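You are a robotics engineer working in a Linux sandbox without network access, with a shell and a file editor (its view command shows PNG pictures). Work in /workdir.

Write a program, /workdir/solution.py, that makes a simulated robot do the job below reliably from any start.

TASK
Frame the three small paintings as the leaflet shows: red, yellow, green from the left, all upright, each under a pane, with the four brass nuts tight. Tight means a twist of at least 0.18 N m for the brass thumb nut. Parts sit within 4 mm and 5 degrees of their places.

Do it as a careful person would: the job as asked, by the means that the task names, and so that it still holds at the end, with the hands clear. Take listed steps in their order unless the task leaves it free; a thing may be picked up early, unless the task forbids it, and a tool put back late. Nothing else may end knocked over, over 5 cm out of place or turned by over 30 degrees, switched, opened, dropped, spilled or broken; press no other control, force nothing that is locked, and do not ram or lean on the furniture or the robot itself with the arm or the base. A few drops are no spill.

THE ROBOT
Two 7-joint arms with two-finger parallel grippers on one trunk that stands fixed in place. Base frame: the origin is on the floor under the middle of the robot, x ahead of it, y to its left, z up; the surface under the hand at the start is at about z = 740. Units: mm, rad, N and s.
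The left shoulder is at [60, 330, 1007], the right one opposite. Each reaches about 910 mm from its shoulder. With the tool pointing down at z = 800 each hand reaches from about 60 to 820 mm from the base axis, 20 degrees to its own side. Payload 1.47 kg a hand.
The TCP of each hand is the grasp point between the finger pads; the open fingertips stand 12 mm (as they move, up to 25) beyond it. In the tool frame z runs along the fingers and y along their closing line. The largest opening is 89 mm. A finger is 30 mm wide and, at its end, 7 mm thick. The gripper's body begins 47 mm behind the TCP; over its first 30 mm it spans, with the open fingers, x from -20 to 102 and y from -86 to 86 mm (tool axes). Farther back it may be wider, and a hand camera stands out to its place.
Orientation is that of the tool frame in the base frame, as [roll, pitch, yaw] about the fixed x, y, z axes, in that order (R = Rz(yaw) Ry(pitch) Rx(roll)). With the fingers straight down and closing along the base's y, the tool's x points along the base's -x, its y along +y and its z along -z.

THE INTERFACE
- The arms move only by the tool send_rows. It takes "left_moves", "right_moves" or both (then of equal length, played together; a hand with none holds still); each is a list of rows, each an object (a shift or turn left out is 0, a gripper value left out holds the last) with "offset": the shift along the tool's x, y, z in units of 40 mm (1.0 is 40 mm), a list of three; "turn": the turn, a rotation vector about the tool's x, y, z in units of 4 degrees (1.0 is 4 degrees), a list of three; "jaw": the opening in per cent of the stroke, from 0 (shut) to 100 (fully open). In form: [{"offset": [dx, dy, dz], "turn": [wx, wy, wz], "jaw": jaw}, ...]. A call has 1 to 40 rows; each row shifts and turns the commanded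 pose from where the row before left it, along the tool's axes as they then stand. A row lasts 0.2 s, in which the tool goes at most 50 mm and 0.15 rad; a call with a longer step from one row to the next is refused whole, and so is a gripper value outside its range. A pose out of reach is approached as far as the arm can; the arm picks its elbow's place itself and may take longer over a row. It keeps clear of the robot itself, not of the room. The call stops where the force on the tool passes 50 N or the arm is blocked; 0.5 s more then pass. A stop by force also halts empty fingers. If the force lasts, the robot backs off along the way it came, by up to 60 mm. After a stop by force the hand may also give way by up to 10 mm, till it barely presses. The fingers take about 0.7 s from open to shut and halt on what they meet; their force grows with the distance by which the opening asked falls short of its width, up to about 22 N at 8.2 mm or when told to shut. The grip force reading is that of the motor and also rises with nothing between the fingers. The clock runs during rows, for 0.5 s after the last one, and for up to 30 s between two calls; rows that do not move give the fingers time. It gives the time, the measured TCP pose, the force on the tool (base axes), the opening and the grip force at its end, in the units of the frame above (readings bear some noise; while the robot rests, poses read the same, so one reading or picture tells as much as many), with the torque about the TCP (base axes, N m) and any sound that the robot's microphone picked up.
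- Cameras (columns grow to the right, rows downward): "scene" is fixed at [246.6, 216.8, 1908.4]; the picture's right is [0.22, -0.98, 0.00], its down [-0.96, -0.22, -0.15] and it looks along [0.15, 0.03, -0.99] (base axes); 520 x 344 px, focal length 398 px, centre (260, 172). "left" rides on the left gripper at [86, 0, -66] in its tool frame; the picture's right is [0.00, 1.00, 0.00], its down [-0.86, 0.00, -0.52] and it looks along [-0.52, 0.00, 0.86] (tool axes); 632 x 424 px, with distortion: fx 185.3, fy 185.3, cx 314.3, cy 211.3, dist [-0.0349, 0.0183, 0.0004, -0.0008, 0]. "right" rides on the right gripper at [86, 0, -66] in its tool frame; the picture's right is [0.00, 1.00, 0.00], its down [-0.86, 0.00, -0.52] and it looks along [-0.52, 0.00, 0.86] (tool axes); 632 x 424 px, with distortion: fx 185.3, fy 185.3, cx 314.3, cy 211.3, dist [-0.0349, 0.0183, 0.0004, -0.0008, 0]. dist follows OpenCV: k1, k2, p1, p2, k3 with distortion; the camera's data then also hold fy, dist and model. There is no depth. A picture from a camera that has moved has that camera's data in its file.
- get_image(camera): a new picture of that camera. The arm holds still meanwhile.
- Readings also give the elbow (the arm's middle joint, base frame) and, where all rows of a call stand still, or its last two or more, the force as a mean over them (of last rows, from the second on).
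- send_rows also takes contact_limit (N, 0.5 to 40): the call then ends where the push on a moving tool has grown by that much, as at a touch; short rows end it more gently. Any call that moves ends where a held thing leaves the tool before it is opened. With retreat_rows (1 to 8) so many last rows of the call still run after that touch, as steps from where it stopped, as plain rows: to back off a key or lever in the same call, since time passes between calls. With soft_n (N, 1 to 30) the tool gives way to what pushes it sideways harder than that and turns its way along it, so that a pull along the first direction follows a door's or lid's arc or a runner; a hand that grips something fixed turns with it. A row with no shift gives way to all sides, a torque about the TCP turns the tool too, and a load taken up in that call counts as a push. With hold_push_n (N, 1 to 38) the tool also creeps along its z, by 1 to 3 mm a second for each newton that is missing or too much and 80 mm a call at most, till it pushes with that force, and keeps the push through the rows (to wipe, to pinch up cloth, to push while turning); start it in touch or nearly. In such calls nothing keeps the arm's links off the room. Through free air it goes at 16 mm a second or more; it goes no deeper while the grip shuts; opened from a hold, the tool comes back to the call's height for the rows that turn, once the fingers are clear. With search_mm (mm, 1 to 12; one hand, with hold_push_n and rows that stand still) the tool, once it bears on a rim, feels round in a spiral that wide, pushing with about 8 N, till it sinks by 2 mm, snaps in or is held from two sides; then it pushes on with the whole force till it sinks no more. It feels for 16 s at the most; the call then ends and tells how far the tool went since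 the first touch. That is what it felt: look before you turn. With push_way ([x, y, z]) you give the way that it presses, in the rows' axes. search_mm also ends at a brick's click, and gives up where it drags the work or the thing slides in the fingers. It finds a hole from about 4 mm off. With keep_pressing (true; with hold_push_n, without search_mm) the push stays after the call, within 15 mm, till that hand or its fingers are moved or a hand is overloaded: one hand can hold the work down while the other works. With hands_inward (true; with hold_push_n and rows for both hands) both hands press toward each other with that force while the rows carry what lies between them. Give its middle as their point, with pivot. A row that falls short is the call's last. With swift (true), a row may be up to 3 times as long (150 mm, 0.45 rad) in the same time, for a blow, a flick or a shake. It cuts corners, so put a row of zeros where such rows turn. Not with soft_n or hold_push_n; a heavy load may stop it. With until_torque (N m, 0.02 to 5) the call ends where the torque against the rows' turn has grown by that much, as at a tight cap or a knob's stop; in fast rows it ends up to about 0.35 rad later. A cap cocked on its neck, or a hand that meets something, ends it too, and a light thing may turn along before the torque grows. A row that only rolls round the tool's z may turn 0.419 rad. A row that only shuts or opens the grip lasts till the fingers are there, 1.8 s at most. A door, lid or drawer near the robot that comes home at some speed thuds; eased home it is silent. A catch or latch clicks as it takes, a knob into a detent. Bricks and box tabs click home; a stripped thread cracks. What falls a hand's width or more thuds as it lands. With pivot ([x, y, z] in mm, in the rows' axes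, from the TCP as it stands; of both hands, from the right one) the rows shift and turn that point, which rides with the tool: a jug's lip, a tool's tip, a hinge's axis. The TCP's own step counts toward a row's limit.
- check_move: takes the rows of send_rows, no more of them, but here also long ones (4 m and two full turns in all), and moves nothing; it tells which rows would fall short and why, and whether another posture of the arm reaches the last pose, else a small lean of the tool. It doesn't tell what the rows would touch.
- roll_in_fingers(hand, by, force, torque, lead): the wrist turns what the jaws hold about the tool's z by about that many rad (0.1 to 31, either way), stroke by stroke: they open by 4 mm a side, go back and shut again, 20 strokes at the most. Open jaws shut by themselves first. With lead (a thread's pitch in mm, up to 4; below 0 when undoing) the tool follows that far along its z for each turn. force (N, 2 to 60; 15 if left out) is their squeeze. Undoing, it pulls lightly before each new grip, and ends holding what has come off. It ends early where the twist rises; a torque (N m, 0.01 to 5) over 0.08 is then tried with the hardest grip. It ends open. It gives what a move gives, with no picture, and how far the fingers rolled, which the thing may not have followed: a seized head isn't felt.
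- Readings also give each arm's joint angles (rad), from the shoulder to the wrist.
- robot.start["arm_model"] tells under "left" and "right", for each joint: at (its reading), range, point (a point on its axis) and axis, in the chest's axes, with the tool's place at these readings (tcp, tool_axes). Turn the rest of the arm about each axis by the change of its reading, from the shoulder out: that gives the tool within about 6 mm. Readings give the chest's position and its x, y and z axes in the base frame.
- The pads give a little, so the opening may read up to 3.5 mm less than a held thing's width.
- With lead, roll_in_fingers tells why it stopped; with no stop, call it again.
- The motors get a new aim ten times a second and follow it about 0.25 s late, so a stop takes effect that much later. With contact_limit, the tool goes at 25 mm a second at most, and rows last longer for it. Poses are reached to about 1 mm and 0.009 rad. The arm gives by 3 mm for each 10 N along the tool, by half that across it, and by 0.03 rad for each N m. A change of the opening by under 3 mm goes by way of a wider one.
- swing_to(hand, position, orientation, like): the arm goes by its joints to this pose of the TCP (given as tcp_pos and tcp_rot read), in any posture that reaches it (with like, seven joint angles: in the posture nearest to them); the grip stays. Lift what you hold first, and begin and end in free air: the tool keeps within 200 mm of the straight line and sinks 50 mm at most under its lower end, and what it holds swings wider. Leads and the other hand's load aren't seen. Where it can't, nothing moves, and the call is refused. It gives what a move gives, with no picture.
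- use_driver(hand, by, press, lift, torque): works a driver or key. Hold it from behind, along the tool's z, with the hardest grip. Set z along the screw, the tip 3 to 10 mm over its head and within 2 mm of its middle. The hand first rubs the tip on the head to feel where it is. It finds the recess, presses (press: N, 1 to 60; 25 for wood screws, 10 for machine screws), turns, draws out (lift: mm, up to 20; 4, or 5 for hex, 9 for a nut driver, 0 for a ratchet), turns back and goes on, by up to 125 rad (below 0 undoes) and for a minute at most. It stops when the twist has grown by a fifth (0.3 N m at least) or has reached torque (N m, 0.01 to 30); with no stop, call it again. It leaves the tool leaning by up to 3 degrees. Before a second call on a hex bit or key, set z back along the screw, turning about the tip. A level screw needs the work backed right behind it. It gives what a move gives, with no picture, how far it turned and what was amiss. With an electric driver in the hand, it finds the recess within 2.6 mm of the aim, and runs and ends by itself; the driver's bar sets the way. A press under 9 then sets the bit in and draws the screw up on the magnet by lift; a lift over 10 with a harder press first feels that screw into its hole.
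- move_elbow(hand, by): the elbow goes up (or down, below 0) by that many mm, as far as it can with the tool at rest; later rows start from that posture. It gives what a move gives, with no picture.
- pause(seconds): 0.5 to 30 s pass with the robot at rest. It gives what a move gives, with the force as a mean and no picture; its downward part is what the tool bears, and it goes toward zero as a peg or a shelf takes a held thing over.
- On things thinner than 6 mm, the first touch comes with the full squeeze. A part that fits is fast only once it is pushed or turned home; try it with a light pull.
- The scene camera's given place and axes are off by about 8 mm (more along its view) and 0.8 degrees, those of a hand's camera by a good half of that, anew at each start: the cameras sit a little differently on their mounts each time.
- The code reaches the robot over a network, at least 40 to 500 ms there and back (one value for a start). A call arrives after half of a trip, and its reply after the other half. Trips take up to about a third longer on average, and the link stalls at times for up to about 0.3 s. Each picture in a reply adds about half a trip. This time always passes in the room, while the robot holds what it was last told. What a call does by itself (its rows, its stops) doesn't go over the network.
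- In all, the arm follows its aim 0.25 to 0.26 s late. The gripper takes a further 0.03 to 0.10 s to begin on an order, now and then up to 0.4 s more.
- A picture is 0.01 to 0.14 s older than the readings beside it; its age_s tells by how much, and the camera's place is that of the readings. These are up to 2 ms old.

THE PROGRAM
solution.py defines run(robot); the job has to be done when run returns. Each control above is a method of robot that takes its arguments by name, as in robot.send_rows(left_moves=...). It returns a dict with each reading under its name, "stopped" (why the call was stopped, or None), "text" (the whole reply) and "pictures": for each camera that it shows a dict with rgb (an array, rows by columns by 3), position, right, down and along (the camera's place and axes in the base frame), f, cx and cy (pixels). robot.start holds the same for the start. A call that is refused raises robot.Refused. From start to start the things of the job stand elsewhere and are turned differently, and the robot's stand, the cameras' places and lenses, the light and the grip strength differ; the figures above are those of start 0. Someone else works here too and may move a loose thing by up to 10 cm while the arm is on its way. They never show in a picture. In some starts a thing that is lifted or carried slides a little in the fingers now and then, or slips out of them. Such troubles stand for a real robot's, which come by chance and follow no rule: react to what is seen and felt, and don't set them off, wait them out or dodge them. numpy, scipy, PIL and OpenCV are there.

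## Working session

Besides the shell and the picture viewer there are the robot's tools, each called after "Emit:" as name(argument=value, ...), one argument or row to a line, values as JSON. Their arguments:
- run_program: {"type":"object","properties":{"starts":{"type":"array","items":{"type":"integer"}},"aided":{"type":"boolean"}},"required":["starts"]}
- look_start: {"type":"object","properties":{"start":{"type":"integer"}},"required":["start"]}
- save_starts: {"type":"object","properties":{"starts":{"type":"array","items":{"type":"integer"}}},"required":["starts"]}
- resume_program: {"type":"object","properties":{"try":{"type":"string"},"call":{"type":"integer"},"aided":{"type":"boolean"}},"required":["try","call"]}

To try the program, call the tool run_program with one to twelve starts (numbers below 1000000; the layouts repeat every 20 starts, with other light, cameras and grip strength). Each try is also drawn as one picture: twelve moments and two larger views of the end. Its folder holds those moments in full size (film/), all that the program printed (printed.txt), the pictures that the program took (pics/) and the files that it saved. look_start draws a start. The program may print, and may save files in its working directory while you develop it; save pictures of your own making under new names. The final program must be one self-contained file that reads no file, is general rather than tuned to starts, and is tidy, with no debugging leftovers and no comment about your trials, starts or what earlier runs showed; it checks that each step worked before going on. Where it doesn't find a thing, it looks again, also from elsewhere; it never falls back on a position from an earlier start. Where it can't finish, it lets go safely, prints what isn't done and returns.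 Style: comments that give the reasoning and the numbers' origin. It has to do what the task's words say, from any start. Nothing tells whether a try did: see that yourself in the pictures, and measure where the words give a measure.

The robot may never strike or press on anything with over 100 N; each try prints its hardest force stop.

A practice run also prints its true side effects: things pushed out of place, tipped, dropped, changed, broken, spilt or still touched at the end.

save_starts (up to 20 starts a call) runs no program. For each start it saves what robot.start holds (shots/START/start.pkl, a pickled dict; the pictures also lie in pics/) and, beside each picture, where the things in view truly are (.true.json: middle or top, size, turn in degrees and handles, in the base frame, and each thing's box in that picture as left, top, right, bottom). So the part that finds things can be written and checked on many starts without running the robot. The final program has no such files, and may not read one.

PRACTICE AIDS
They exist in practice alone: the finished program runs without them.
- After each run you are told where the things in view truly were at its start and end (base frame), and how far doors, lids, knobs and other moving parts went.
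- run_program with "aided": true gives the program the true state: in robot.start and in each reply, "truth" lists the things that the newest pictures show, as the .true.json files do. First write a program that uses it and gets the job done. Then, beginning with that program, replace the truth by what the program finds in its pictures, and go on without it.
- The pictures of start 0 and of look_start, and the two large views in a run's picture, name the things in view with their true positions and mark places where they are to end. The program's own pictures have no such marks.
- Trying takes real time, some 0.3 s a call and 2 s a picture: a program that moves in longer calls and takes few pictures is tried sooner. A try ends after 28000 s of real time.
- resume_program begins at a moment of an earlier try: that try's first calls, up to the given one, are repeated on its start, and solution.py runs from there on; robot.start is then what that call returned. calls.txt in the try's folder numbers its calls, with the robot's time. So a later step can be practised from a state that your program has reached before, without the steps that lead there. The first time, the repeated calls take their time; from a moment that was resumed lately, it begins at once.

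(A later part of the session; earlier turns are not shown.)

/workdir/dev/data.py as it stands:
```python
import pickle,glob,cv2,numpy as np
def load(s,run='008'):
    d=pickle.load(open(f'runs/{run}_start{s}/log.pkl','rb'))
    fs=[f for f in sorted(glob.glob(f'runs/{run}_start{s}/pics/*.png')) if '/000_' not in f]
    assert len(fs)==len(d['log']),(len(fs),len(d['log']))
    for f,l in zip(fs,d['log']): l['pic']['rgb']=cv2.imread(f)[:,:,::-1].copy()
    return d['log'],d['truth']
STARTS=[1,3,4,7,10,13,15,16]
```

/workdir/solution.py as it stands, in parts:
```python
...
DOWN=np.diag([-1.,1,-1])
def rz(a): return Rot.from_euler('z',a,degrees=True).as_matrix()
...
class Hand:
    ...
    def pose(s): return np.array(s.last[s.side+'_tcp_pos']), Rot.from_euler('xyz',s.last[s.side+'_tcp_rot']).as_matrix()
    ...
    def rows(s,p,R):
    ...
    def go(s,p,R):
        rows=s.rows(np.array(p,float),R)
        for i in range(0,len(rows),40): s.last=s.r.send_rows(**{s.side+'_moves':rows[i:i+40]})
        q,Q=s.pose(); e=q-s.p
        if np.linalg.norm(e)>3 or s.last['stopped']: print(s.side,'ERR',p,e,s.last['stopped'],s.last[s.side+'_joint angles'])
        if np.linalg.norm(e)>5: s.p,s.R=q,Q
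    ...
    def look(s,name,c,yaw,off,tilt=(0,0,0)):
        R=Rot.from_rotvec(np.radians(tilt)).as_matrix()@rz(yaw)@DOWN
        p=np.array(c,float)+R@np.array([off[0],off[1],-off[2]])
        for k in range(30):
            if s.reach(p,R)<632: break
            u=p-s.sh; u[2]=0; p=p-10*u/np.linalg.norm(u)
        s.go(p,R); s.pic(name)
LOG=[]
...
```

View /workdir/view/t.png

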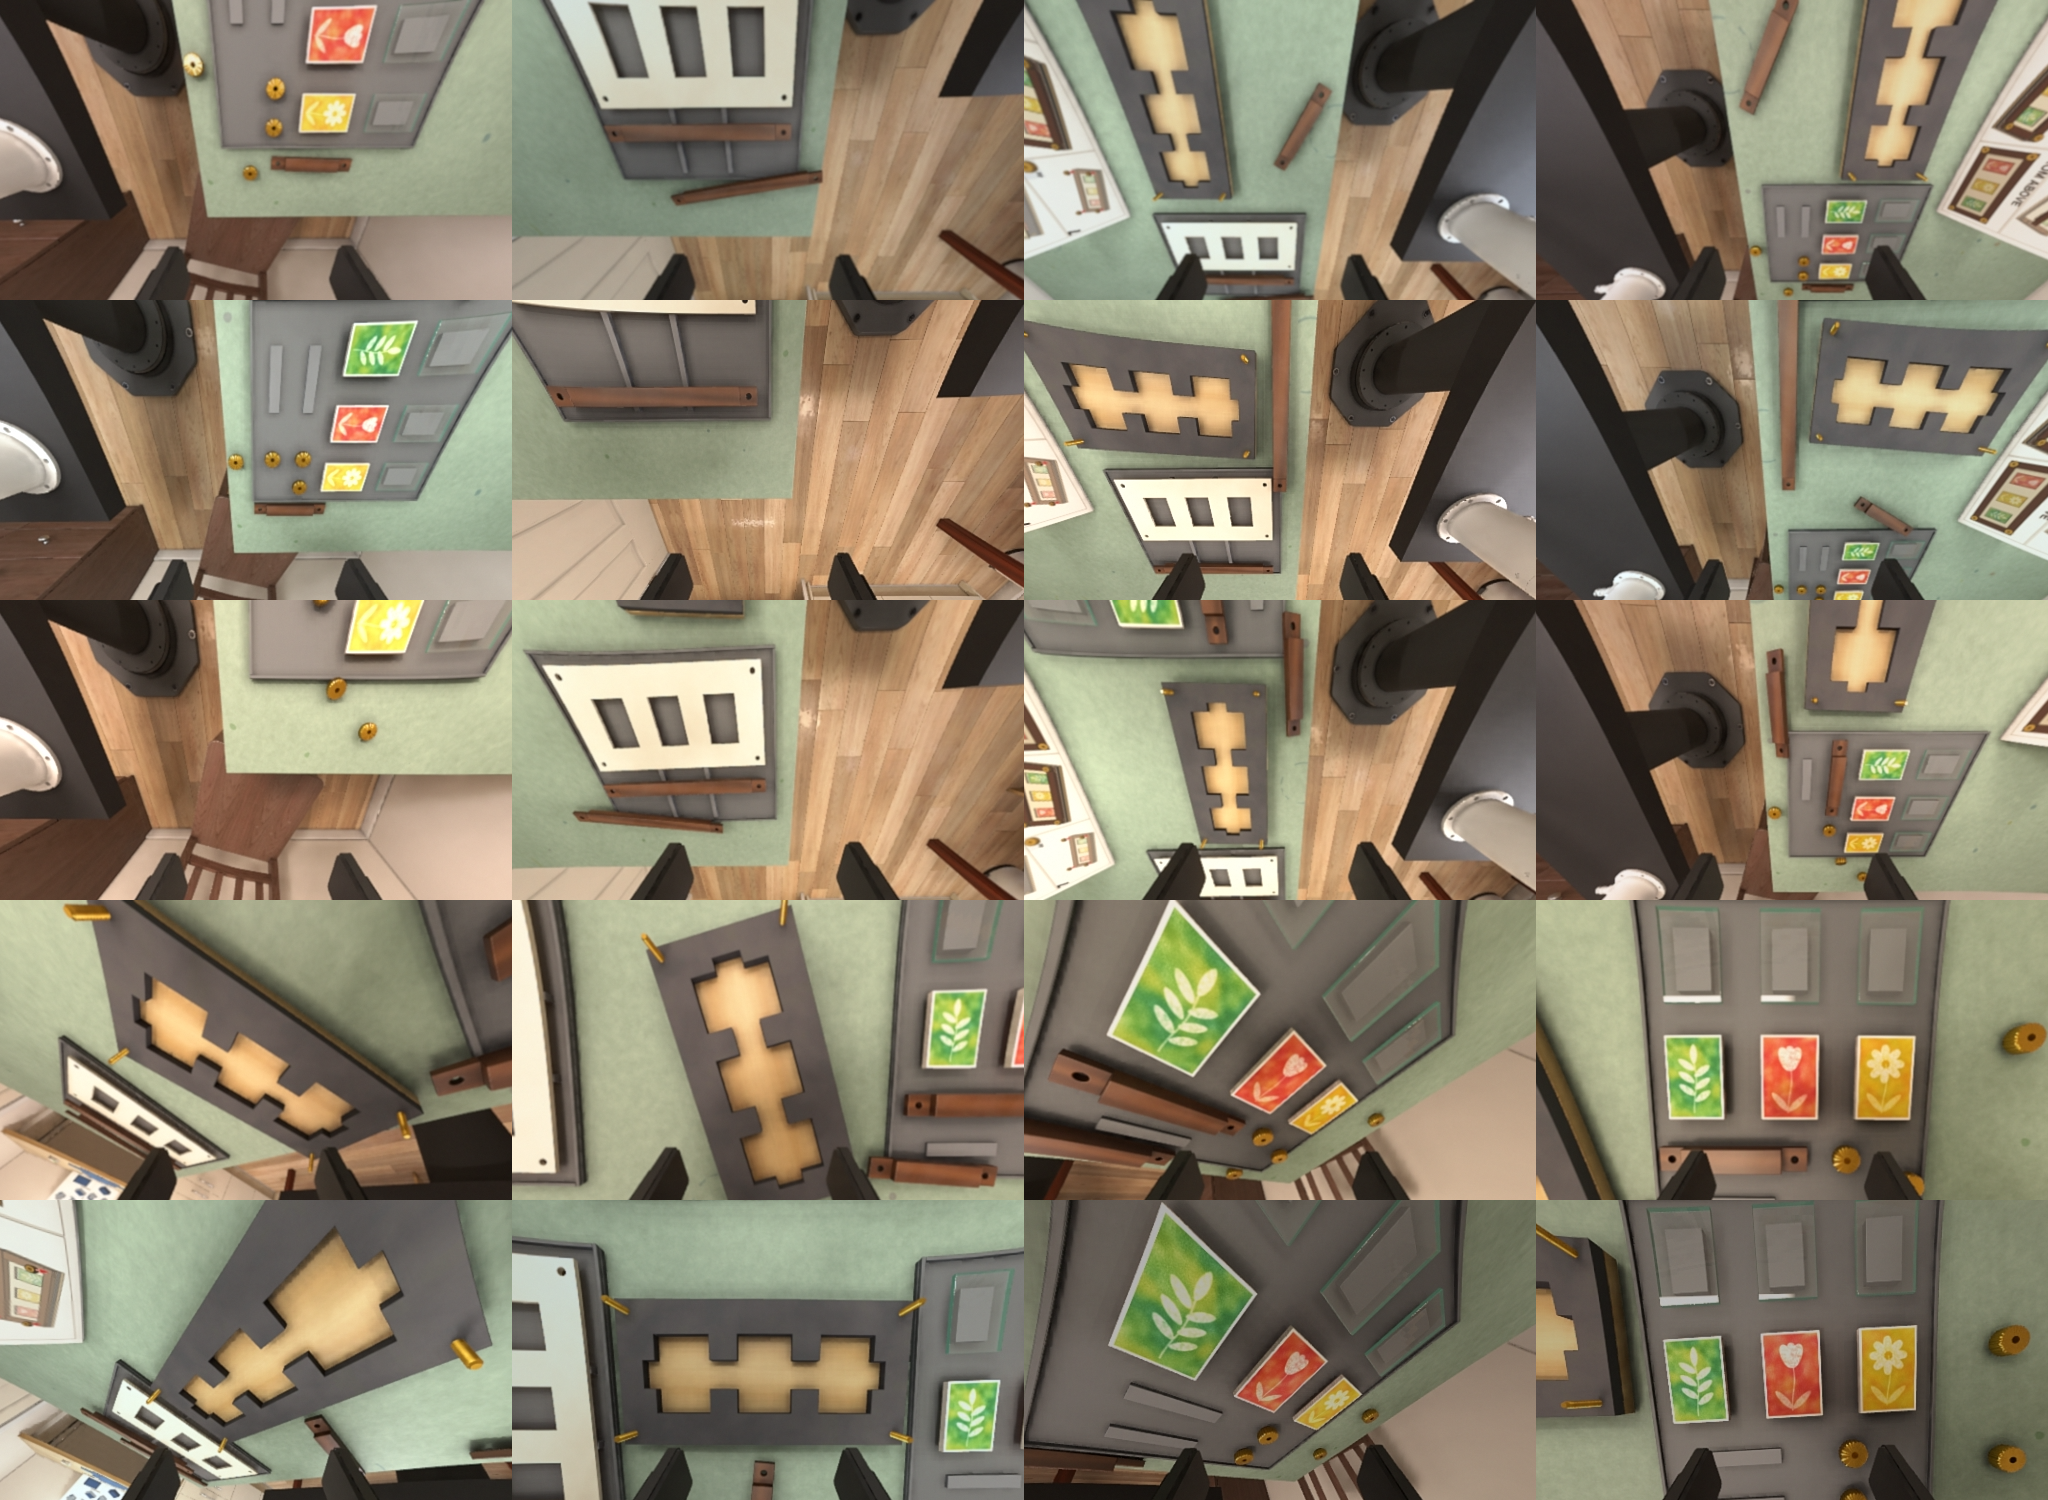

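```bash
cd /workdir; cp solution.py dev/collect.py; python - <<'EOF'
s=open('dev/collect.py').read().split('def run(robot)')[0]
s+='''
def tip(w): return 12.1+np.sqrt(55**2-(35.465-(88.7-w)/2)**2)-42.039
def err(h,p,R):
    q,Q=h.pose(); return q-p, np.degrees(Rot.from_matrix(Q@R.T).as_rotvec())
def send(h,rows,**k): h.last=h.r.send_rows(**{h.side+'_moves':rows},**k)
def pause(h,t=.5): h.last=h.r.pause(seconds=t)
def jaw(h,w): send(h,[{'jaw':w/88.7*100}]); print('  jaw',w,h.last[h.side+'_width'],h.last[h.side+'_gripper_force'],h.last[h.side+'_wrist_force'],h.pose()[0])
def exact(h,p,R,tol=.35,g=.6,show=False):
    p=np.array(p,float); send(h,h.rows(p,R)+[{},{}]); out=[]
    for k in range(10):
        e,a=err(h,p,R); out.append(e)
        if abs(e).max()<tol: break
        send(h,h.rows(h.p-g*e,Rot.from_rotvec(-np.radians(a)*g).as_matrix()@h.R)+[{}])
    print('  exact',k,*(out if show else out[-1:]),a)
def touch(h,d,lim=3):
    n=int(np.ceil(d/1.5)); send(h,[{'offset':[0,0,d/n/40]}]*n,contact_limit=lim); 
    h.p,h.R=h.pose(); print('  touch',h.p,'tip',round(h.p[2]-tip(h.last[h.side+'_width']),2),h.last[h.side+'_wrist_force'],(h.last['stopped'] or '')[:60])
def run(robot):
    T=robot.start['truth']; L,R=Hand(robot,'left'),Hand(robot,'right')
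    get=lambda n:[t for t in T if t['name']==n]
    f=get('frame back')[0]; D=rz(180)@DOWN
    if f['centre'][0]==640:
        h=L; h.go([600,130,850],D)
        for i,(p,y) in enumerate([([600,250,850],180),([600,130,850],180),([480,130,850],180),([600,130,850],120),([600,130,900],180),([600,130,850],180)]):
            Q=rz(y)@DOWN; send(h,h.rows(np.array(p,float),Q)); o=[err(h,h.p,Q)[0]]
            for k in range(4): pause(h); o.append(err(h,h.p,Q)[0])
            pic=robot.get_image(camera='left')['pictures']['left']; q,QQ=h.pose()
            print(*o,'cam',np.array(pic['position'])-q-QQ@[86.4,0,-66.4])
        rng=np.random.default_rng(0)
        for g in(.5,1.):
            print('gain',g)
            for i in range(6): exact(h,np.array([600,130,850])+rng.uniform(-80,80,3)*[1,1,.2],rz(180+rng.uniform(-60,60))@DOWN,g=g,show=True)
        print('descents')
        for i in range(6):
            p=np.array([600,130,850.])+rng.uniform(-80,80,3)*[1,1,0]; exact(h,p,D); o=[]
            for k in range(6):
                send(h,[{'offset':[0,0,1/40]}]*3); h.p=h.p-[0,0,3]; p=p-[0,0,3]; o.append(err(h,p,D)[0])
            print(*o)
    elif f['centre'][0]==656:
        h=L; c=np.array(f['centre']); F=rz(f['yaw']); p=c+F@[-82,55.5,0]; Q=rz(f['yaw']+180)@DOWN
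        h.go([*p[:2],850],Q); jaw(h,45); exact(h,[*p[:2],790],Q); touch(h,790-(758+tip(33))); jaw(h,0)
        for k in range(7):
            send(h,h.rows(h.p+[0,-5,0],h.R)+h.rows(h.p+[0,-5,0],h.R)); print('drag',h.pose()[0],h.last['left_wrist_force'],h.last['left_torque'],h.last['left_width'])
        jaw(h,45); h.go(h.p+[0,0,80],Q); h.pic('drag')
    else:
        h=R; t=max(get('acrylic pane'),key=lambda t:t['centre'][1]); c=np.array(t['centre']); Q=rz(t['yaw']+270)@DOWN
        L.go([330,560,980],D)
        h.go([*c[:2],830],Q); jaw(h,60); exact(h,[*c[:2],758-3.5+tip(52)],Q); jaw(h,0)
        h.go([*c[:2],810],Q); h.pic('held')
        c=np.array([480,170,742.]) if f['centre'][0]==624 else np.array([430,60,742.])
        if f['centre'][0]==624: c=np.array([490,150,742.])
        h.go([*c[:2],810],Q); h.pic('held'); exact(h,[*c[:2],745+tip(52)],Q); touch(h,8); jaw(h,60); c[:2]=h.p[:2]
        h.go([*c[:2],817],Q); jaw(h,88.7)
        for dy in(-55,55): h.look('pane',c,180,(-40,dy,75))
        h.look('pane',c,270,(-40,0,170)); h.look('pane',c,120,(-40,0,250))
        h.go([*c[:2],817],Q); jaw(h,58)
        for dep in(3.5,3,2.5,2,1.5):
            exact(h,[*c[:2],744-dep+tip(52)],Q,tol=.3); print('depth',744+tip(52)-h.pose()[0][2]); jaw(h,0)
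            if h.last['right_width']>40:
                send(h,h.rows(h.p+[0,0,12],h.R)); print('   lifted',h.last['right_width'],h.last['stopped']); h.pic('held'); h.go(h.p-[0,0,7],h.R); touch(h,8)
            jaw(h,58); h.go([*c[:2],780],Q)
        exact(h,[c[0],c[1],744+tip(58)],Q); touch(h,8); h.go([*c[:2],780],Q); jaw(h,30); exact(h,[c[0],c[1],748+tip(30)],Q); touch(h,8); h.go([*c[:2],850],Q)
    pickle.dump(dict(log=LOG,truth=T),open('log.pkl','wb'))
'''
open('solution.py','w').write(s)
EOF
```

```text
(no output)
```

Emit:
run_program(
  starts=[1,10,19],
  aided=true,
)

```text
start 1: the program ran to its end; ended at 265 s after 228 calls; force stops 0; side effects: none; picture: runs/009_start1/film.png
truly, at the start (base frame, mm): frame back middle [640.0, 126.0, 765.0], turned -90.0 degrees; red painting middle [585.0, -175.0, 757.0], turned -90.0 degrees; acrylic pane middle [690.0, -88.0, 756.0], turned -90.0 degrees; yellow painting middle [585.0, -262.0, 757.0], turned -90.0 degrees; acrylic pane middle [690.0, -175.0, 756.0], turned -90.0 degrees; green painting middle [585.0, -88.0, 757.0], turned -90.0 degrees; acrylic pane middle [690.0, -262.0, 756.0], turned -90.0 degrees; window mount middle [585.0, 403.0, 756.0], turned 0.0 degrees; short frame rail middle [578.0, -344.0, 747.0], turned -2.0 degrees; long frame rail middle [585.0, 510.0, 761.0], turned 0.0 degrees; short frame rail middle [442.0, 153.0, 747.0], turned 61.0 degrees; long frame rail middle [521.0, 610.0, 754.0], turned 11.0 degrees; brass thumb nut middle [507.0, -230.0, 753.0], turned 90.0 degrees; brass thumb nut middle [507.0, -282.0, 753.0], turned 90.0 degrees; brass thumb nut middle [393.0, -201.0, 747.0], turned -42.0 degrees; brass thumb nut middle [469.0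, -358.0, 747.0], turned 131.0 degrees
truly, at the end (base frame, mm): frame back middle [640.0, 126.0, 765.0], turned -90.0 degrees; red painting middle [585.0, -175.0, 757.0], turned -90.0 degrees; acrylic pane middle [690.0, -88.0, 756.0], turned -90.0 degrees; yellow painting middle [585.0, -262.0, 757.0], turned -90.0 degrees; acrylic pane middle [690.0, -175.0, 756.0], turned -90.0 degrees; green painting middle [585.0, -88.0, 757.0], turned -90.0 degrees; acrylic pane middle [690.0, -262.0, 756.0], turned -90.0 degrees; window mount middle [585.0, 403.0, 756.0], turned 0.0 degrees; short frame rail middle [578.0, -344.0, 747.0], turned -2.0 degrees; long frame rail middle [585.0, 510.0, 761.0], turned 0.0 degrees; short frame rail middle [442.0, 153.0, 747.0], turned 61.0 degrees; long frame rail middle [521.0, 610.0, 754.0], turned 11.0 degrees; brass thumb nut middle [507.0, -230.0, 753.0], turned 90.0 degrees; brass thumb nut middle [507.0, -282.0, 753.0], turned 90.0 degrees; brass thumb nut middle [393.0, -201.0, 747.0], turned -42.0 degrees; brass thumb nut middle [469.0, -358.0, 747.0], turned 131.0 degrees
08]
  exact 9 [2.09 0.07 0.71] [-0.21  0.47 -0.59] [-0.21  0.67 -0.79] [-0.91 -0.13  0.01] [ 0.09 -0.83 -0.89] [-0.21 -0.73  0.21] [-0.11 -0.73  0.21] [ 0.69 -0.23 -0.39] [-0.41  0.37 -0.59] [0.49 0.67 1.01] [-0.09  0.01 -0.12]
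  exact 9 [ 0.47 -0.39 -0.16] [ 0.77 -0.49 -0.06] [-0.23  0.41 -0.76] [-0.33  0.41 -0.76] [-0.33  0.51 -0.76] [-0.33  0.51 -0.76] [0.57 0.11 0.24] [-0.93 -0.49  0.24] [0.57 0.01 0.14] [0.57 0.01 0.24] [-0.05 -0.14 -0.13]
gain 1.0
  exact 7 [ 1.04  0.31 -2.01] [-0.26 -0.19  1.19] [-0.56 -0.09 -0.11] [-0.46  0.01 -0.01] [ 0.54  0.01 -0.01] [ 0.54  0.11 -0.11] [-1.26  0.51  0.09] [ 0.14 -0.19 -0.11] [-0.11  0.03 -0.12]
  exact 1 [-0.99 -0.47 -0.33] [ 0.11  0.13 -0.23] [-0.41 -0.08  0.15]
  exact 9 [-3.42  0.86 -0.41] [ 1.38 -0.54  0.49] [-0.02 -0.84 -0.31] [ 0.48 -0.14 -0.31] [ 1.08  0.86 -0.31] [ 0.48 -0.04  0.59] [-0.32  0.56 -0.31] [-0.02 -1.04 -0.31] [0.18 0.86 0.19] [-0.42 -0.04  0.29] [ 0.01  0.12 -0.2 ]
  exact 5 [ 0.97  0.78 -0.79] [-0.43  0.48  0.01] [-0.03 -0.72  0.31] [-0.33 -0.42  0.31] [-0.63  0.68  0.21] [-0.13  0.08  0.11] [ 0.09 -0.03  0.16]
  exact 9 [-1.94  0.5  -1.62] [0.66 0.5  0.78] [-0.04 -0.6   0.78] [ 0.06 -0.7  -0.12] [-0.24  0.7  -1.12] [0.56 0.3  0.28] [ 0.26 -0.5   0.48] [ 0.36 -0.2  -1.02] [ 0.36 -0.5   0.18] [-0.64  0.3   0.28] [ 0.19 -0.07  0.26]
  exact 6 [ 0.14 -0.64 -1.57] [-0.46 -0.24  0.93] [0.04 0.76 0.83] [ 0.04 -0.44 -0.37] [ 0.74  0.26 -0.57] [-0.76  0.06  0.53] [-0.16 -0.24  0.33] [-0.24 -0.36 -0.  ]
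descents
  exact 9 [ 0.36 -0.92 -0.4 ] [-0.03  0.29 -0.23]
[-0.34 -0.42 -0.7 ] [ 0.46  0.48 -0.2 ] [-0.14 -0.62  0.9 ] [ 0.36 -0.32  1.2 ] [-0.64  0.38  0.5 ] [ 0.96  0.88 -0.4 ]
  exact 5 [ 0.   -0.34  0.  ] [-0.21  0.   -0.23]
[-1.2   0.56 -0.7 ] [-0.3  -0.14  0.4 ] [ 0.   -0.44 -0.7 ] [ 0.3   0.56 -0.9 ] [-0.1   0.36 -1.3 ] [-0.8  -0.34 -0.2 ]
  exact 9 [0.62 0.66 0.9 ] [ 0.03 -0.   -0.11]
[ 0.02  0.36 -0.2 ] [ 0.02  0.16 -0.7 ] [ 0.02  0.26 -1.  ] [-0.18 -0.44 -1.2 ] [-0.28  1.26 -0.6 ] [ 0.62  0.66 -0.7 ]
  exact 9 [0.19 0.8  0.  ] [ 0.03  0.11 -0.11]
[-0.41 -0.2   0.7 ] [-0.41 -0.3   1.  ] [-1.01 -0.    0.3 ] [-0.41 -0.5  -0.2 ] [-0.11 -0.6   0.9 ] [-1.11 -1.1   1.4 ]
  exact 9 [ 0.27 -0.46 -0.4 ] [-0.03  0.29  0.17]
[-0.83  0.44 -0.9 ] [-0.53  0.14  0.2 ] [-0.53  0.44 -0.1 ] [-0.13  0.24 -0.7 ] [-0.43  0.54 -0.2 ] [-0.43  0.44  0.1 ]
  exact 9 [-0.15 -0.59 -0.7 ] [-0.09 -0.17 -0.  ]
[ 0.55  0.11 -0.5 ] [ 1.45 -0.09  0.2 ] [1.55 0.01 0.  ] [ 1.75 -0.19  0.6 ] [1.05 0.41 0.7 ] [0.85 0.21 1.1 ]

start 10: the program ran to its end; ended at 33 s after 25 calls; force stops 0; side effects: none; picture: runs/009_start10/film.png
truly, at the start (base frame, mm): frame back middle [656.0, 113.0, 765.0], turned -4.0 degrees; red painting middle [635.0, -275.0, 757.0], turned -90.0 degrees; acrylic pane middle [740.0, -188.0, 756.0], turned -90.0 degrees; yellow painting middle [635.0, -362.0, 757.0], turned -90.0 degrees; acrylic pane middle [740.0, -275.0, 756.0], turned -90.0 degrees; green painting middle [635.0, -188.0, 757.0], turned -90.0 degrees; acrylic pane middle [740.0, -362.0, 756.0], turned -90.0 degrees; window mount middle [635.0, 303.0, 756.0], turned 0.0 degrees; short frame rail middle [546.0, -434.0, 747.0], turned -1.0 degrees; long frame rail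 middle [473.0, 109.0, 752.0], turned 90.0 degrees; short frame rail middle [672.0, -99.0, 753.0], turned 150.0 degrees; long frame rail middle [635.0, 462.0, 761.0], turned 0.0 degrees; brass thumb nut middle [557.0, -330.0, 753.0], turned 90.0 degrees; brass thumb nut middle [557.0, -382.0, 753.0], turned 90.0 degrees; brass thumb nut middle [505.0, -330.0, 753.0], turned 90.0 degrees; brass thumb nut middle [442.0, -336.0, 747.0], turned -57.0 degrees
truly, at the end (base frame, mm): frame back middle [658.0, 45.0, 765.0], turned -3.0 degrees; red painting middle [635.0, -275.0, 757.0], turned -90.0 degrees; acrylic pane middle [740.0, -188.0, 756.0], turned -90.0 degrees; yellow painting middle [635.0, -362.0, 757.0], turned -90.0 degrees; acrylic pane middle [740.0, -275.0, 756.0], turned -90.0 degrees; green painting middle [635.0, -188.0, 757.0], turned -90.0 degrees; acrylic pane middle [740.0, -362.0, 756.0], turned -90.0 degrees; window mount middle [635.0, 303.0, 756.0], turned 0.0 degrees; short frame rail middle [546.0, -434.0, 747.0], turned -1.0 degrees; long frame rail middle [473.0, 109.0, 752.0], turned 90.0 degrees; short frame rail middle [672.0, -99.0, 753.0], turned 150.0 degrees; long frame rail middle [635.0, 462.0, 761.0], turned 0.0 degrees; brass thumb nut middle [557.0, -330.0, 753.0], turned 90.0 degrees; brass thumb nut middle [557.0, -382.0, 753.0], turned 90.0 degrees; brass thumb nut middle [505.0, -330.0, 753.0], turned 90.0 degrees; brass thumb nut middle [442.0, -336.0, 747.0], turned -57.0 degrees
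  jaw 45 45.2 0.1 [0.9, 0.4, 0.5] [579.1 174.3 852.1]
  exact 9 [-0.37 -0.48  0.8 ] [0.11 0.28 0.28]
  touch [577.  173.6 782.7] tip 759.38 [0.0, -0.7, 0.0] 
  jaw 0 32.5 27.3 [-2.7, 2.4, 0.2] [577.1 174.  782.9]
drag [577.8 167.8 782.7] [-0.7, 4.6, 1.8] [0.04, 0.23, 0.12] 32.5
drag [578.2 155.6 782.6] [-0.8, 2.8, 1.3] [0.02, 0.23, 0.08] 32.5
drag [578.2 147.1 782.7] [-1.1, 4.3, 3.3] [0.45, -0.03, 0.41] 32.5
drag [577.8 134.2 782.7] [1.2, 1.8, 0.5] [-0.07, 0.26, 0.18] 32.5
drag [577.7 125.6 782.6] [1.4, 2.6, 0.5] [-0.11, 0.19, 0.17] 32.5
drag [578.4 115.1 782.5] [-1.5, 5.7, 2.6] [0.46, -0.1, 0.91] 32.9
drag [578.  104.9 782.4] [-0.8, 2.4, 1.0] [0.31, -0.17, 0.5] 32.9
  jaw 45 45.1 0.0 [-1.3, -0.5, -0.4] [577.5 103.2 782.7]

start 19: the program ran to its end; ended at 159 s after 134 calls; force stops 0; side effects: frame pane0 is still touched; picture: runs/009_start19/film.png
truly, at the start (base frame, mm): frame back middle [624.0, 141.0, 765.0], turned -96.0 degrees; red painting middle [535.0, -175.0, 757.0], turned -90.0 degrees; acrylic pane middle [640.0, -88.0, 756.0], turned -90.0 degrees; yellow painting middle [535.0, -262.0, 757.0], turned -90.0 degrees; acrylic pane middle [640.0, -175.0, 756.0], turned -90.0 degrees; green painting middle [535.0, -88.0, 757.0], turned -90.0 degrees; acrylic pane middle [640.0, -262.0, 756.0], turned -90.0 degrees; window mount middle [535.0, 403.0, 756.0], turned 0.0 degrees; short frame rail middle [397.0, 71.0, 747.0], turned 121.0 degrees; long frame rail middle [535.0, 510.0, 761.0], turned 0.0 degrees; short frame rail middle [399.0, -92.0, 757.0], turned -177.0 degrees; long frame rail middle [546.0, 641.0, 753.0], turned 28.0 degrees; brass thumb nut middle [457.0, -230.0, 753.0], turned 90.0 degrees; brass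 thumb nut middle [380.0, -359.0, 747.0], turned 135.0 degrees; brass thumb nut middle [340.0, -227.0, 747.0], turned -77.0 degrees; brass thumb nut middle [404.0, -300.0, 753.0], turned 128.0 degrees
truly, at the end (base frame, mm): frame back middle [603.0, 142.0, 765.0], turned -106.0 degrees; red painting middle [535.0, -175.0, 757.0], turned -90.0 degrees; acrylic pane middle [485.0, 140.0, 818.0], turned -90.0 degrees; yellow painting middle [535.0, -262.0, 757.0], turned -90.0 degrees; acrylic pane middle [640.0, -175.0, 756.0], turned -90.0 degrees; green painting middle [535.0, -88.0, 757.0], turned -90.0 degrees; acrylic pane middle [640.0, -262.0, 756.0], turned -90.0 degrees; window mount middle [535.0, 403.0, 756.0], turned 0.0 degrees; short frame rail middle [383.0, 145.0, 747.0], turned 122.0 degrees; long frame rail middle [535.0, 510.0, 761.0], turned 0.0 degrees; short frame rail middle [399.0, -92.0, 757.0], turned -177.0 degrees; long frame rail middle [546.0, 641.0, 753.0], turned 28.0 degrees; brass thumb nut middle [457.0, -230.0, 753.0], turned 90.0 degrees; brass thumb nut middle [380.0, -359.0, 747.0], turned 135.0 degrees; brass thumb nut middle [340.0, -227.0, 747.0], turned -77.0 degrees; brass thumb nut middle [404.0, -300.0, 753.0], turned 128.0 degrees
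 stopped in row 6 (right hand): the force on the tool changed
  jaw 60 60.5 0.0 [0.3, 0.6, 0.0] [489.4 149.6 762.9]
  jaw 88.7 88.2 0.0 [-0.2, -0.8, 0.4] [489.7 149.8 816.9]
right ERR [450. 203. 817.] [ 0.1  3.  -1. ] None [1.456, 1.035, -0.88, 1.22, 0.782, 1.225, 0.581]
right ERR [450.  93. 817.] [ 0.7  3.9 -0.6] None [1.604, 0.815, -0.976, 1.712, 0.771, 1.047, 0.363]
  jaw 58 58.7 0.0 [0.0, -0.2, 0.3] [487.9 147.8 814.8]
  exact 9 [ 0.4   0.2  -0.23] [ 0.09  0.06 -0.  ]
depth 3.7302718047611734
  jaw 0 51.8 26.1 [0.1, -0.5, 0.0] [490.6 148.2 763.2]
   lifted 51.8 None
  touch [489.7 147.5 763.1] tip 740.74 [0.4, 0.4, 0.7] stopped in row 6 (right hand): the force on the tool changed
  jaw 58 58.4 0.1 [0.5, -0.7, -1.2] [489.7 147.5 763.1]
  exact 8 [0.   0.1  0.07] [-0.32 -0.11 -0.  ]
depth 2.930271804761219
  jaw 0 52.0 26.2 [0.5, 0.8, -0.1] [490.3 147.6 763.4]
   lifted 52.0 None
  touch [490.2 147.1 763.3] tip 740.97 [-0.4, 0.2, 0.7] stopped in row 6 (right hand): the force on the tool changed
  jaw 58 58.5 0.1 [-0.3, 0.4, -0.3] [490.2 147.1 763.3]
  exact 9 [-0.6   0.1  -0.23] [ 0.09  0.11 -0.  ]
depth 2.6302718047611506
  jaw 0 52.0 25.7 [0.2, 0.7, 3.0] [490.  147.6 765. ]
   lifted 52.0 None
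  touch [490.2 147.9 765.3] tip 742.97 [-0.2, -0.8, 0.8] stopped in row 5 (right hand): the force on the tool changed
  jaw 58 58.3 0.1 [0.5, -0.3, -0.1] [490.2 147.9 765.3]
  exact 3 [-0.1   0.1  -0.13] [ 0.09  0.11 -0.  ]
depth 2.1302718047611506
  jaw 0 51.9 25.2 [-0.2, -0.8, 0.1] [489.6 147.7 764.4]
   lifted 51.9 None
  touch [488.9 147.6 764.1] tip 741.75 [-0.1, 0.0, 0.6] stopped in row 6 (right hand): the force on the tool changed
  jaw 58 58.5 0.0 [-1.2, -0.5, -0.5] [488.9 147.5 764.1]
  exact 5 [-0.1   0.1   0.07] [-0.21 -0.23 -0.  ]
depth 1.4302718047612188
  jaw 0 52.2 26.0 [-0.8, -0.8, 0.6] [489.9 148.  764.9]
   lifted 52.2 None
  touch [490.2 148.1 765. ] tip 742.7 [-0.1, 0.3, 0.7] stopped in row 6 (right hand): the force on the tool changed
  jaw 58 58.4 0.1 [0.7, -0.1, -1.2] [490.2 148.1 765. ]
  exact 5 [-0.3   0.1   0.15] [-0.21 -0.23 -0.  ]
  touch [490.2 147.5 761.7] tip 740.53 [-0.2, 0.4, 0.8] stopped in row 5 (right hand): the force on the tool changed
  jaw 30 52.1 25.1 [0.6, -0.2, 0.4] [489.6 148.6 779.2]
  exact 9 [-0.1   0.4  -0.72] [-0.21  0.17  0.  ]
  touch [489.3 147.1 764.8] tip 742.49 [-1.7, 4.2, 26.2] 
right ERR [np.float64(490.0), np.float64(148.0), 850] [ -3.   -8.3 -21.8] None [1.382, 0.911, -0.829, 1.367, 0.672, 1.183, 0.487]
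```

```bash
cd /workdir; head -22 runs/009_start1/printed.txt; head -12 runs/009_start19/printed.txt
```

```text
[ 0.3 -1.  -4.2] [ 0.5 -0.5 -4.3] [ 0.5 -0.5 -4.2] [ 0.8 -0.4 -4.2] [ 0.8 -0.5 -4.2] cam [1.3  0.19 0.  ]
[-1.   0.5 -1.6] [-1.   0.4 -1.5] [-1.   0.4 -1.5] [-1.1  0.4 -1.5] [-1.   0.4 -1.5] cam [ 1.3  -0.31  0.  ]
[ 0.5 -0.3  0.1] [ 0.5 -0.2  0. ] [ 0.5 -0.2  0. ] [ 0.5 -0.2  0. ] [ 0.5 -0.2  0. ] cam [ 1.3   0.06 -0.2 ]
[ 1.1 -0.3 -0.7] [ 1.3  0.5 -1.1] [ 1.3  0.5 -1. ] [ 1.4  0.5 -1. ] [ 1.4  0.5 -1. ] cam [ 1.16 -0.15  0.13]
[ 0.2 -1.3 -0.5] [ 0.2 -1.3 -0.5] [ 0.2 -1.3 -0.5] [ 0.2 -1.3 -0.5] [ 0.2 -1.3 -0.5] cam [ 1.2   0.14 -0.2 ]
[-2.3 -1.2  0. ] [-2.6 -1.   0.5] [-2.6 -0.9  0.5] [-2.6 -1.   0.5] [-2.6 -1.   0.5] cam [1.4  0.04 0.3 ]
gain 0.5
  exact 3 [ 0.49 -1.07 -0.81] [-0.51 -0.57 -0.71] [ 0.09  0.13 -1.01] [0.09 0.13 0.29] [ 0.15 -0.02 -0.08]
  exact 9 [ 0.18 -0.84 -1.31] [ 0.28 -0.74 -0.11] [-1.02 -0.24 -0.51] [0.48 0.46 0.49] [0.38 0.46 0.49] [-0.22 -0.74  0.49] [-0.32  0.66 -0.01] [ 0.48  0.16 -0.01] [ 0.68  0.16 -0.01] [ 0.58  0.06 -0.01] [0.18 0.1  0.08]
  exact 0 [-0.18 -0.31 -0.31] [ 0.1  -0.18 -0.15]
  exact 9 [ 0.52  1.43 -1.15] [-0.08  0.73 -0.95] [ 0.12 -0.67 -0.25] [ 0.12 -0.67 -0.05] [ 0.72  0.33 -0.15] [0.12 0.93 0.85] [-0.48 -0.27  0.85] [-0.88 -1.07 -0.95] [-0.28 -0.17 -0.65] [-0.38  0.03  0.05] [0.25 0.46 0.08]
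  exact 9 [2.09 0.07 0.71] [-0.21  0.47 -0.59] [-0.21  0.67 -0.79] [-0.91 -0.13  0.01] [ 0.09 -0.83 -0.89] [-0.21 -0.73  0.21] [-0.11 -0.73  0.21] [ 0.69 -0.23 -0.39] [-0.41  0.37 -0.59] [0.49 0.67 1.01] [-0.09  0.01 -0.12]
  exact 9 [ 0.47 -0.39 -0.16] [ 0.77 -0.49 -0.06] [-0.23  0.41 -0.76] [-0.33  0.41 -0.76] [-0.33  0.51 -0.76] [-0.33  0.51 -0.76] [0.57 0.11 0.24] [-0.93 -0.49  0.24] [0.57 0.01 0.14] [0.57 0.01 0.24] [-0.05 -0.14 -0.13]
gain 1.0
  exact 7 [ 1.04  0.31 -2.01] [-0.26 -0.19  1.19] [-0.56 -0.09 -0.11] [-0.46  0.01 -0.01] [ 0.54  0.01 -0.01] [ 0.54  0.11 -0.11] [-1.26  0.51  0.09] [ 0.14 -0.19 -0.11] [-0.11  0.03 -0.12]
  exact 1 [-0.99 -0.47 -0.33] [ 0.11  0.13 -0.23] [-0.41 -0.08  0.15]
  exact 9 [-3.42  0.86 -0.41] [ 1.38 -0.54  0.49] [-0.02 -0.84 -0.31] [ 0.48 -0.14 -0.31] [ 1.08  0.86 -0.31] [ 0.48 -0.04  0.59] [-0.32  0.56 -0.31] [-0.02 -1.04 -0.31] [0.18 0.86 0.19] [-0.42 -0.04  0.29] [ 0.01  0.12 -0.2 ]
  exact 5 [ 0.97  0.78 -0.79] [-0.43  0.48  0.01] [-0.03 -0.72  0.31] [-0.33 -0.42  0.31] [-0.63  0.68  0.21] [-0.13  0.08  0.11] [ 0.09 -0.03  0.16]
  exact 9 [-1.94  0.5  -1.62] [0.66 0.5  0.78] [-0.04 -0.6   0.78] [ 0.06 -0.7  -0.12] [-0.24  0.7  -1.12] [0.56 0.3  0.28] [ 0.26 -0.5   0.48] [ 0.36 -0.2  -1.02] [ 0.36 -0.5   0.18] [-0.64  0.3   0.28] [ 0.19 -0.07  0.26]
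  exact 6 [ 0.14 -0.64 -1.57] [-0.46 -0.24  0.93] [0.04 0.76 0.83] [ 0.04 -0.44 -0.37] [ 0.74  0.26 -0.57] [-0.76  0.06  0.53] [-0.16 -0.24  0.33] [-0.24 -0.36 -0.  ]
descents
  exact 9 [ 0.36 -0.92 -0.4 ] [-0.03  0.29 -0.23]
  jaw 60 59.6 0.0 [-0.1, -0.1, -0.4] [640.4 -88.  830.1]
  exact 2 [ 0.1  -0.3   0.17] [-0.09 -0.11 -0.11]
  jaw 0 52.1 25.8 [0.1, -0.8, 0.2] [640.1 -88.2 777.3]
  exact 9 [ 0.4  -0.4  -0.33] [-0.09 -0.11 -0.  ]
  touch [490.  148.  763.2] tip 740.89 [-1.0, -1.2, 2.9] stopped in row 6 (right hand): the force on the tool changed
  jaw 60 60.5 0.0 [0.3, 0.6, 0.0] [489.4 149.6 762.9]
  jaw 88.7 88.2 0.0 [-0.2, -0.8, 0.4] [489.7 149.8 816.9]
right ERR [450. 203. 817.] [ 0.1  3.  -1. ] None [1.456, 1.035, -0.88, 1.22, 0.782, 1.225, 0.581]
right ERR [450.  93. 817.] [ 0.7  3.9 -0.6] None [1.604, 0.815, -0.976, 1.712, 0.771, 1.047, 0.363]
  jaw 58 58.7 0.0 [0.0, -0.2, 0.3] [487.9 147.8 814.8]
  exact 9 [ 0.4   0.2  -0.23] [ 0.09  0.06 -0.  ]
depth 3.7302718047611734
```

View /workdir/runs/009_start19/film.png

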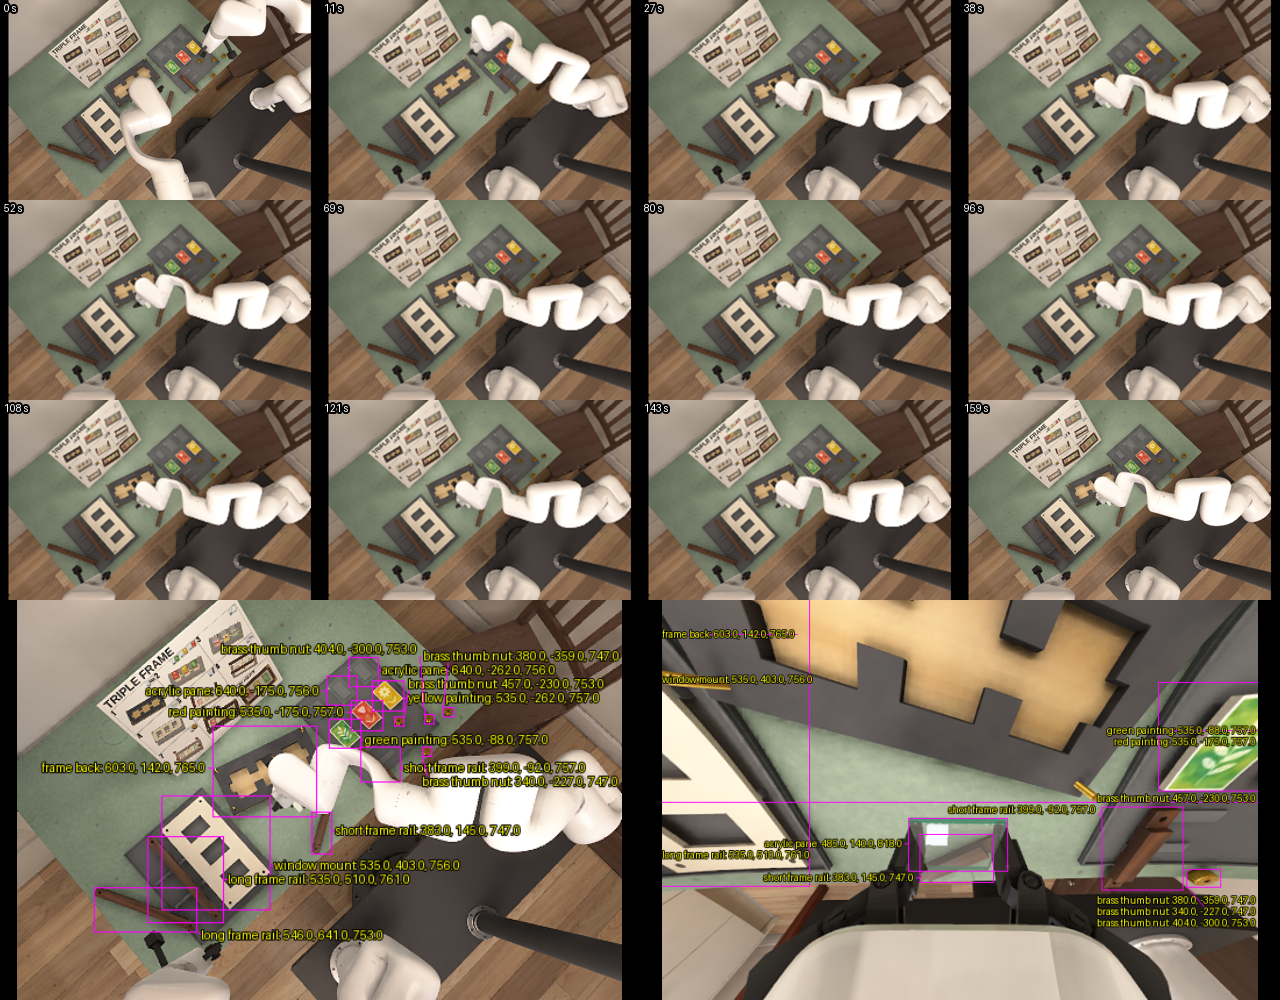

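```bash
cd /workdir; ls runs/009_start19/film; tail -32 runs/009_start19/calls.txt | tr '\n' ';'; python -c "
import sys; sys.path.insert(0,'dev')
from data import *
L,T=load(19,'009')
for l in L: print(l['name'],l['read']['right_tcp_pos'],[(t['name'][:5],t['centre'],t['yaw'],t['tilt']) for t in l['truth'] if t['name'] in('frame back','short frame rail') or (t['name']=='acrylic pane' and t['centre'][1]>-100)])
ims=[l['pic']['rgb'] for l in L][:12]
while len(ims)<12: ims.append(ims[0]*0)
cv2.imwrite('view/t.png',np.vstack([np.hstack(ims[i*3:i*3+3]) for i in range(4)])[:,:,::-1])
"
```

```text
00_0s.png
01_11s.png
02_27s.png
03_38s.png
04_52s.png
05_69s.png
06_80s.png
07_96s.png
08_108s.png
09_121s.png
10_143s.png
11_159s.png
103 124.6 s send_rows;104 125.6 s send_rows;105 126.6 s send_rows;106 128.2 s send_rows;107 129.2 s send_rows;108 129.3 s get_image;109 130.2 s send_rows;110 132.2 s send_rows;111 133.2 s send_rows;112 134.2 s send_rows;113 135.4 s send_rows;114 136.5 s send_rows;115 137.6 s send_rows;116 138.6 s send_rows;117 139.8 s send_rows;118 140.8 s send_rows;119 142.4 s send_rows;120 143.3 s send_rows;121 144.3 s send_rows;122 145.6 s send_rows;123 146.6 s send_rows;124 147.7 s send_rows;125 148.7 s send_rows;126 149.8 s send_rows;127 150.8 s send_rows;128 151.9 s send_rows;129 152.9 s send_rows;130 153.9 s send_rows;131 155.0 s send_rows;132 156.1 s send_rows;133 157.9 s send_rows;134 159.1 s send_rows;held [640.5, -88.5, 810.8] [('frame', [624.0, 141.0, 765.0], -96.0, 0), ('acryl', [640.0, -89.0, 790.0], -90.0, 1), ('short', [397.0, 71.0, 747.0], 121.0, 0), ('short', [399.0, -92.0, 757.0], -177.0, 0)]
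held [488.2, 150.8, 809.9] [('frame', [602.0, 142.0, 765.0], -106.0, 0), ('acryl', [488.0, 151.0, 789.0], -90.0, 1), ('short', [397.0, 71.0, 747.0], 121.0, 0), ('short', [399.0, -92.0, 757.0], -177.0, 0)]
pane [450.1, 206.0, 816.0] [('frame', [602.0, 142.0, 765.0], -106.0, 0), ('acryl', [489.0, 149.0, 755.0], -91.0, 17), ('short', [397.0, 71.0, 747.0], 121.0, 0), ('short', [399.0, -92.0, 757.0], -177.0, 0)]
pane [450.7, 96.9, 816.4] [('frame', [602.0, 142.0, 765.0], -106.0, 0), ('acryl', [489.0, 149.0, 755.0], -91.0, 17), ('short', [383.0, 145.0, 747.0], 122.0, 0), ('short', [399.0, -92.0, 757.0], -177.0, 0)]
pane [489.6, 109.5, 910.9] [('frame', [602.0, 142.0, 765.0], -106.0, 0), ('acryl', [489.0, 149.0, 755.0], -91.0, 17), ('short', [383.0, 145.0, 747.0], 122.0, 0), ('short', [399.0, -92.0, 757.0], -177.0, 0)]
pane [470.1, 183.3, 989.5] [('frame', [602.0, 142.0, 765.0], -106.0, 0), ('acryl', [489.0, 149.0, 755.0], -91.0, 17), ('short', [383.0, 145.0, 747.0], 122.0, 0), ('short', [399.0, -92.0, 757.0], -177.0, 0)]
held [490.0, 148.0, 776.0] [('frame', [602.0, 142.0, 765.0], -106.0, 0), ('acryl', [489.0, 148.0, 768.0], -91.0, 17), ('short', [383.0, 145.0, 747.0], 122.0, 0), ('short', [399.0, -92.0, 757.0], -177.0, 0)]
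held [489.8, 147.3, 774.5] [('frame', [603.0, 142.0, 765.0], -106.0, 0), ('acryl', [488.0, 147.0, 766.0], -91.0, 17), ('short', [383.0, 145.0, 747.0], 122.0, 0), ('short', [399.0, -92.0, 757.0], -177.0, 0)]
held [490.0, 146.9, 776.2] [('frame', [603.0, 142.0, 765.0], -106.0, 0), ('acryl', [489.0, 147.0, 766.0], -91.0, 17), ('short', [383.0, 145.0, 747.0], 122.0, 0), ('short', [399.0, -92.0, 757.0], -177.0, 0)]
held [488.5, 147.8, 775.4] [('frame', [603.0, 142.0, 765.0], -106.0, 0), ('acryl', [488.0, 148.0, 766.0], -91.0, 17), ('short', [383.0, 145.0, 747.0], 122.0, 0), ('short', [399.0, -92.0, 757.0], -177.0, 0)]
held [490.0, 147.3, 776.1] [('frame', [603.0, 142.0, 765.0], -106.0, 0), ('acryl', [488.0, 147.0, 766.0], -92.0, 17), ('short', [383.0, 145.0, 747.0], 122.0, 0), ('short', [399.0, -92.0, 757.0], -177.0, 0)]
```

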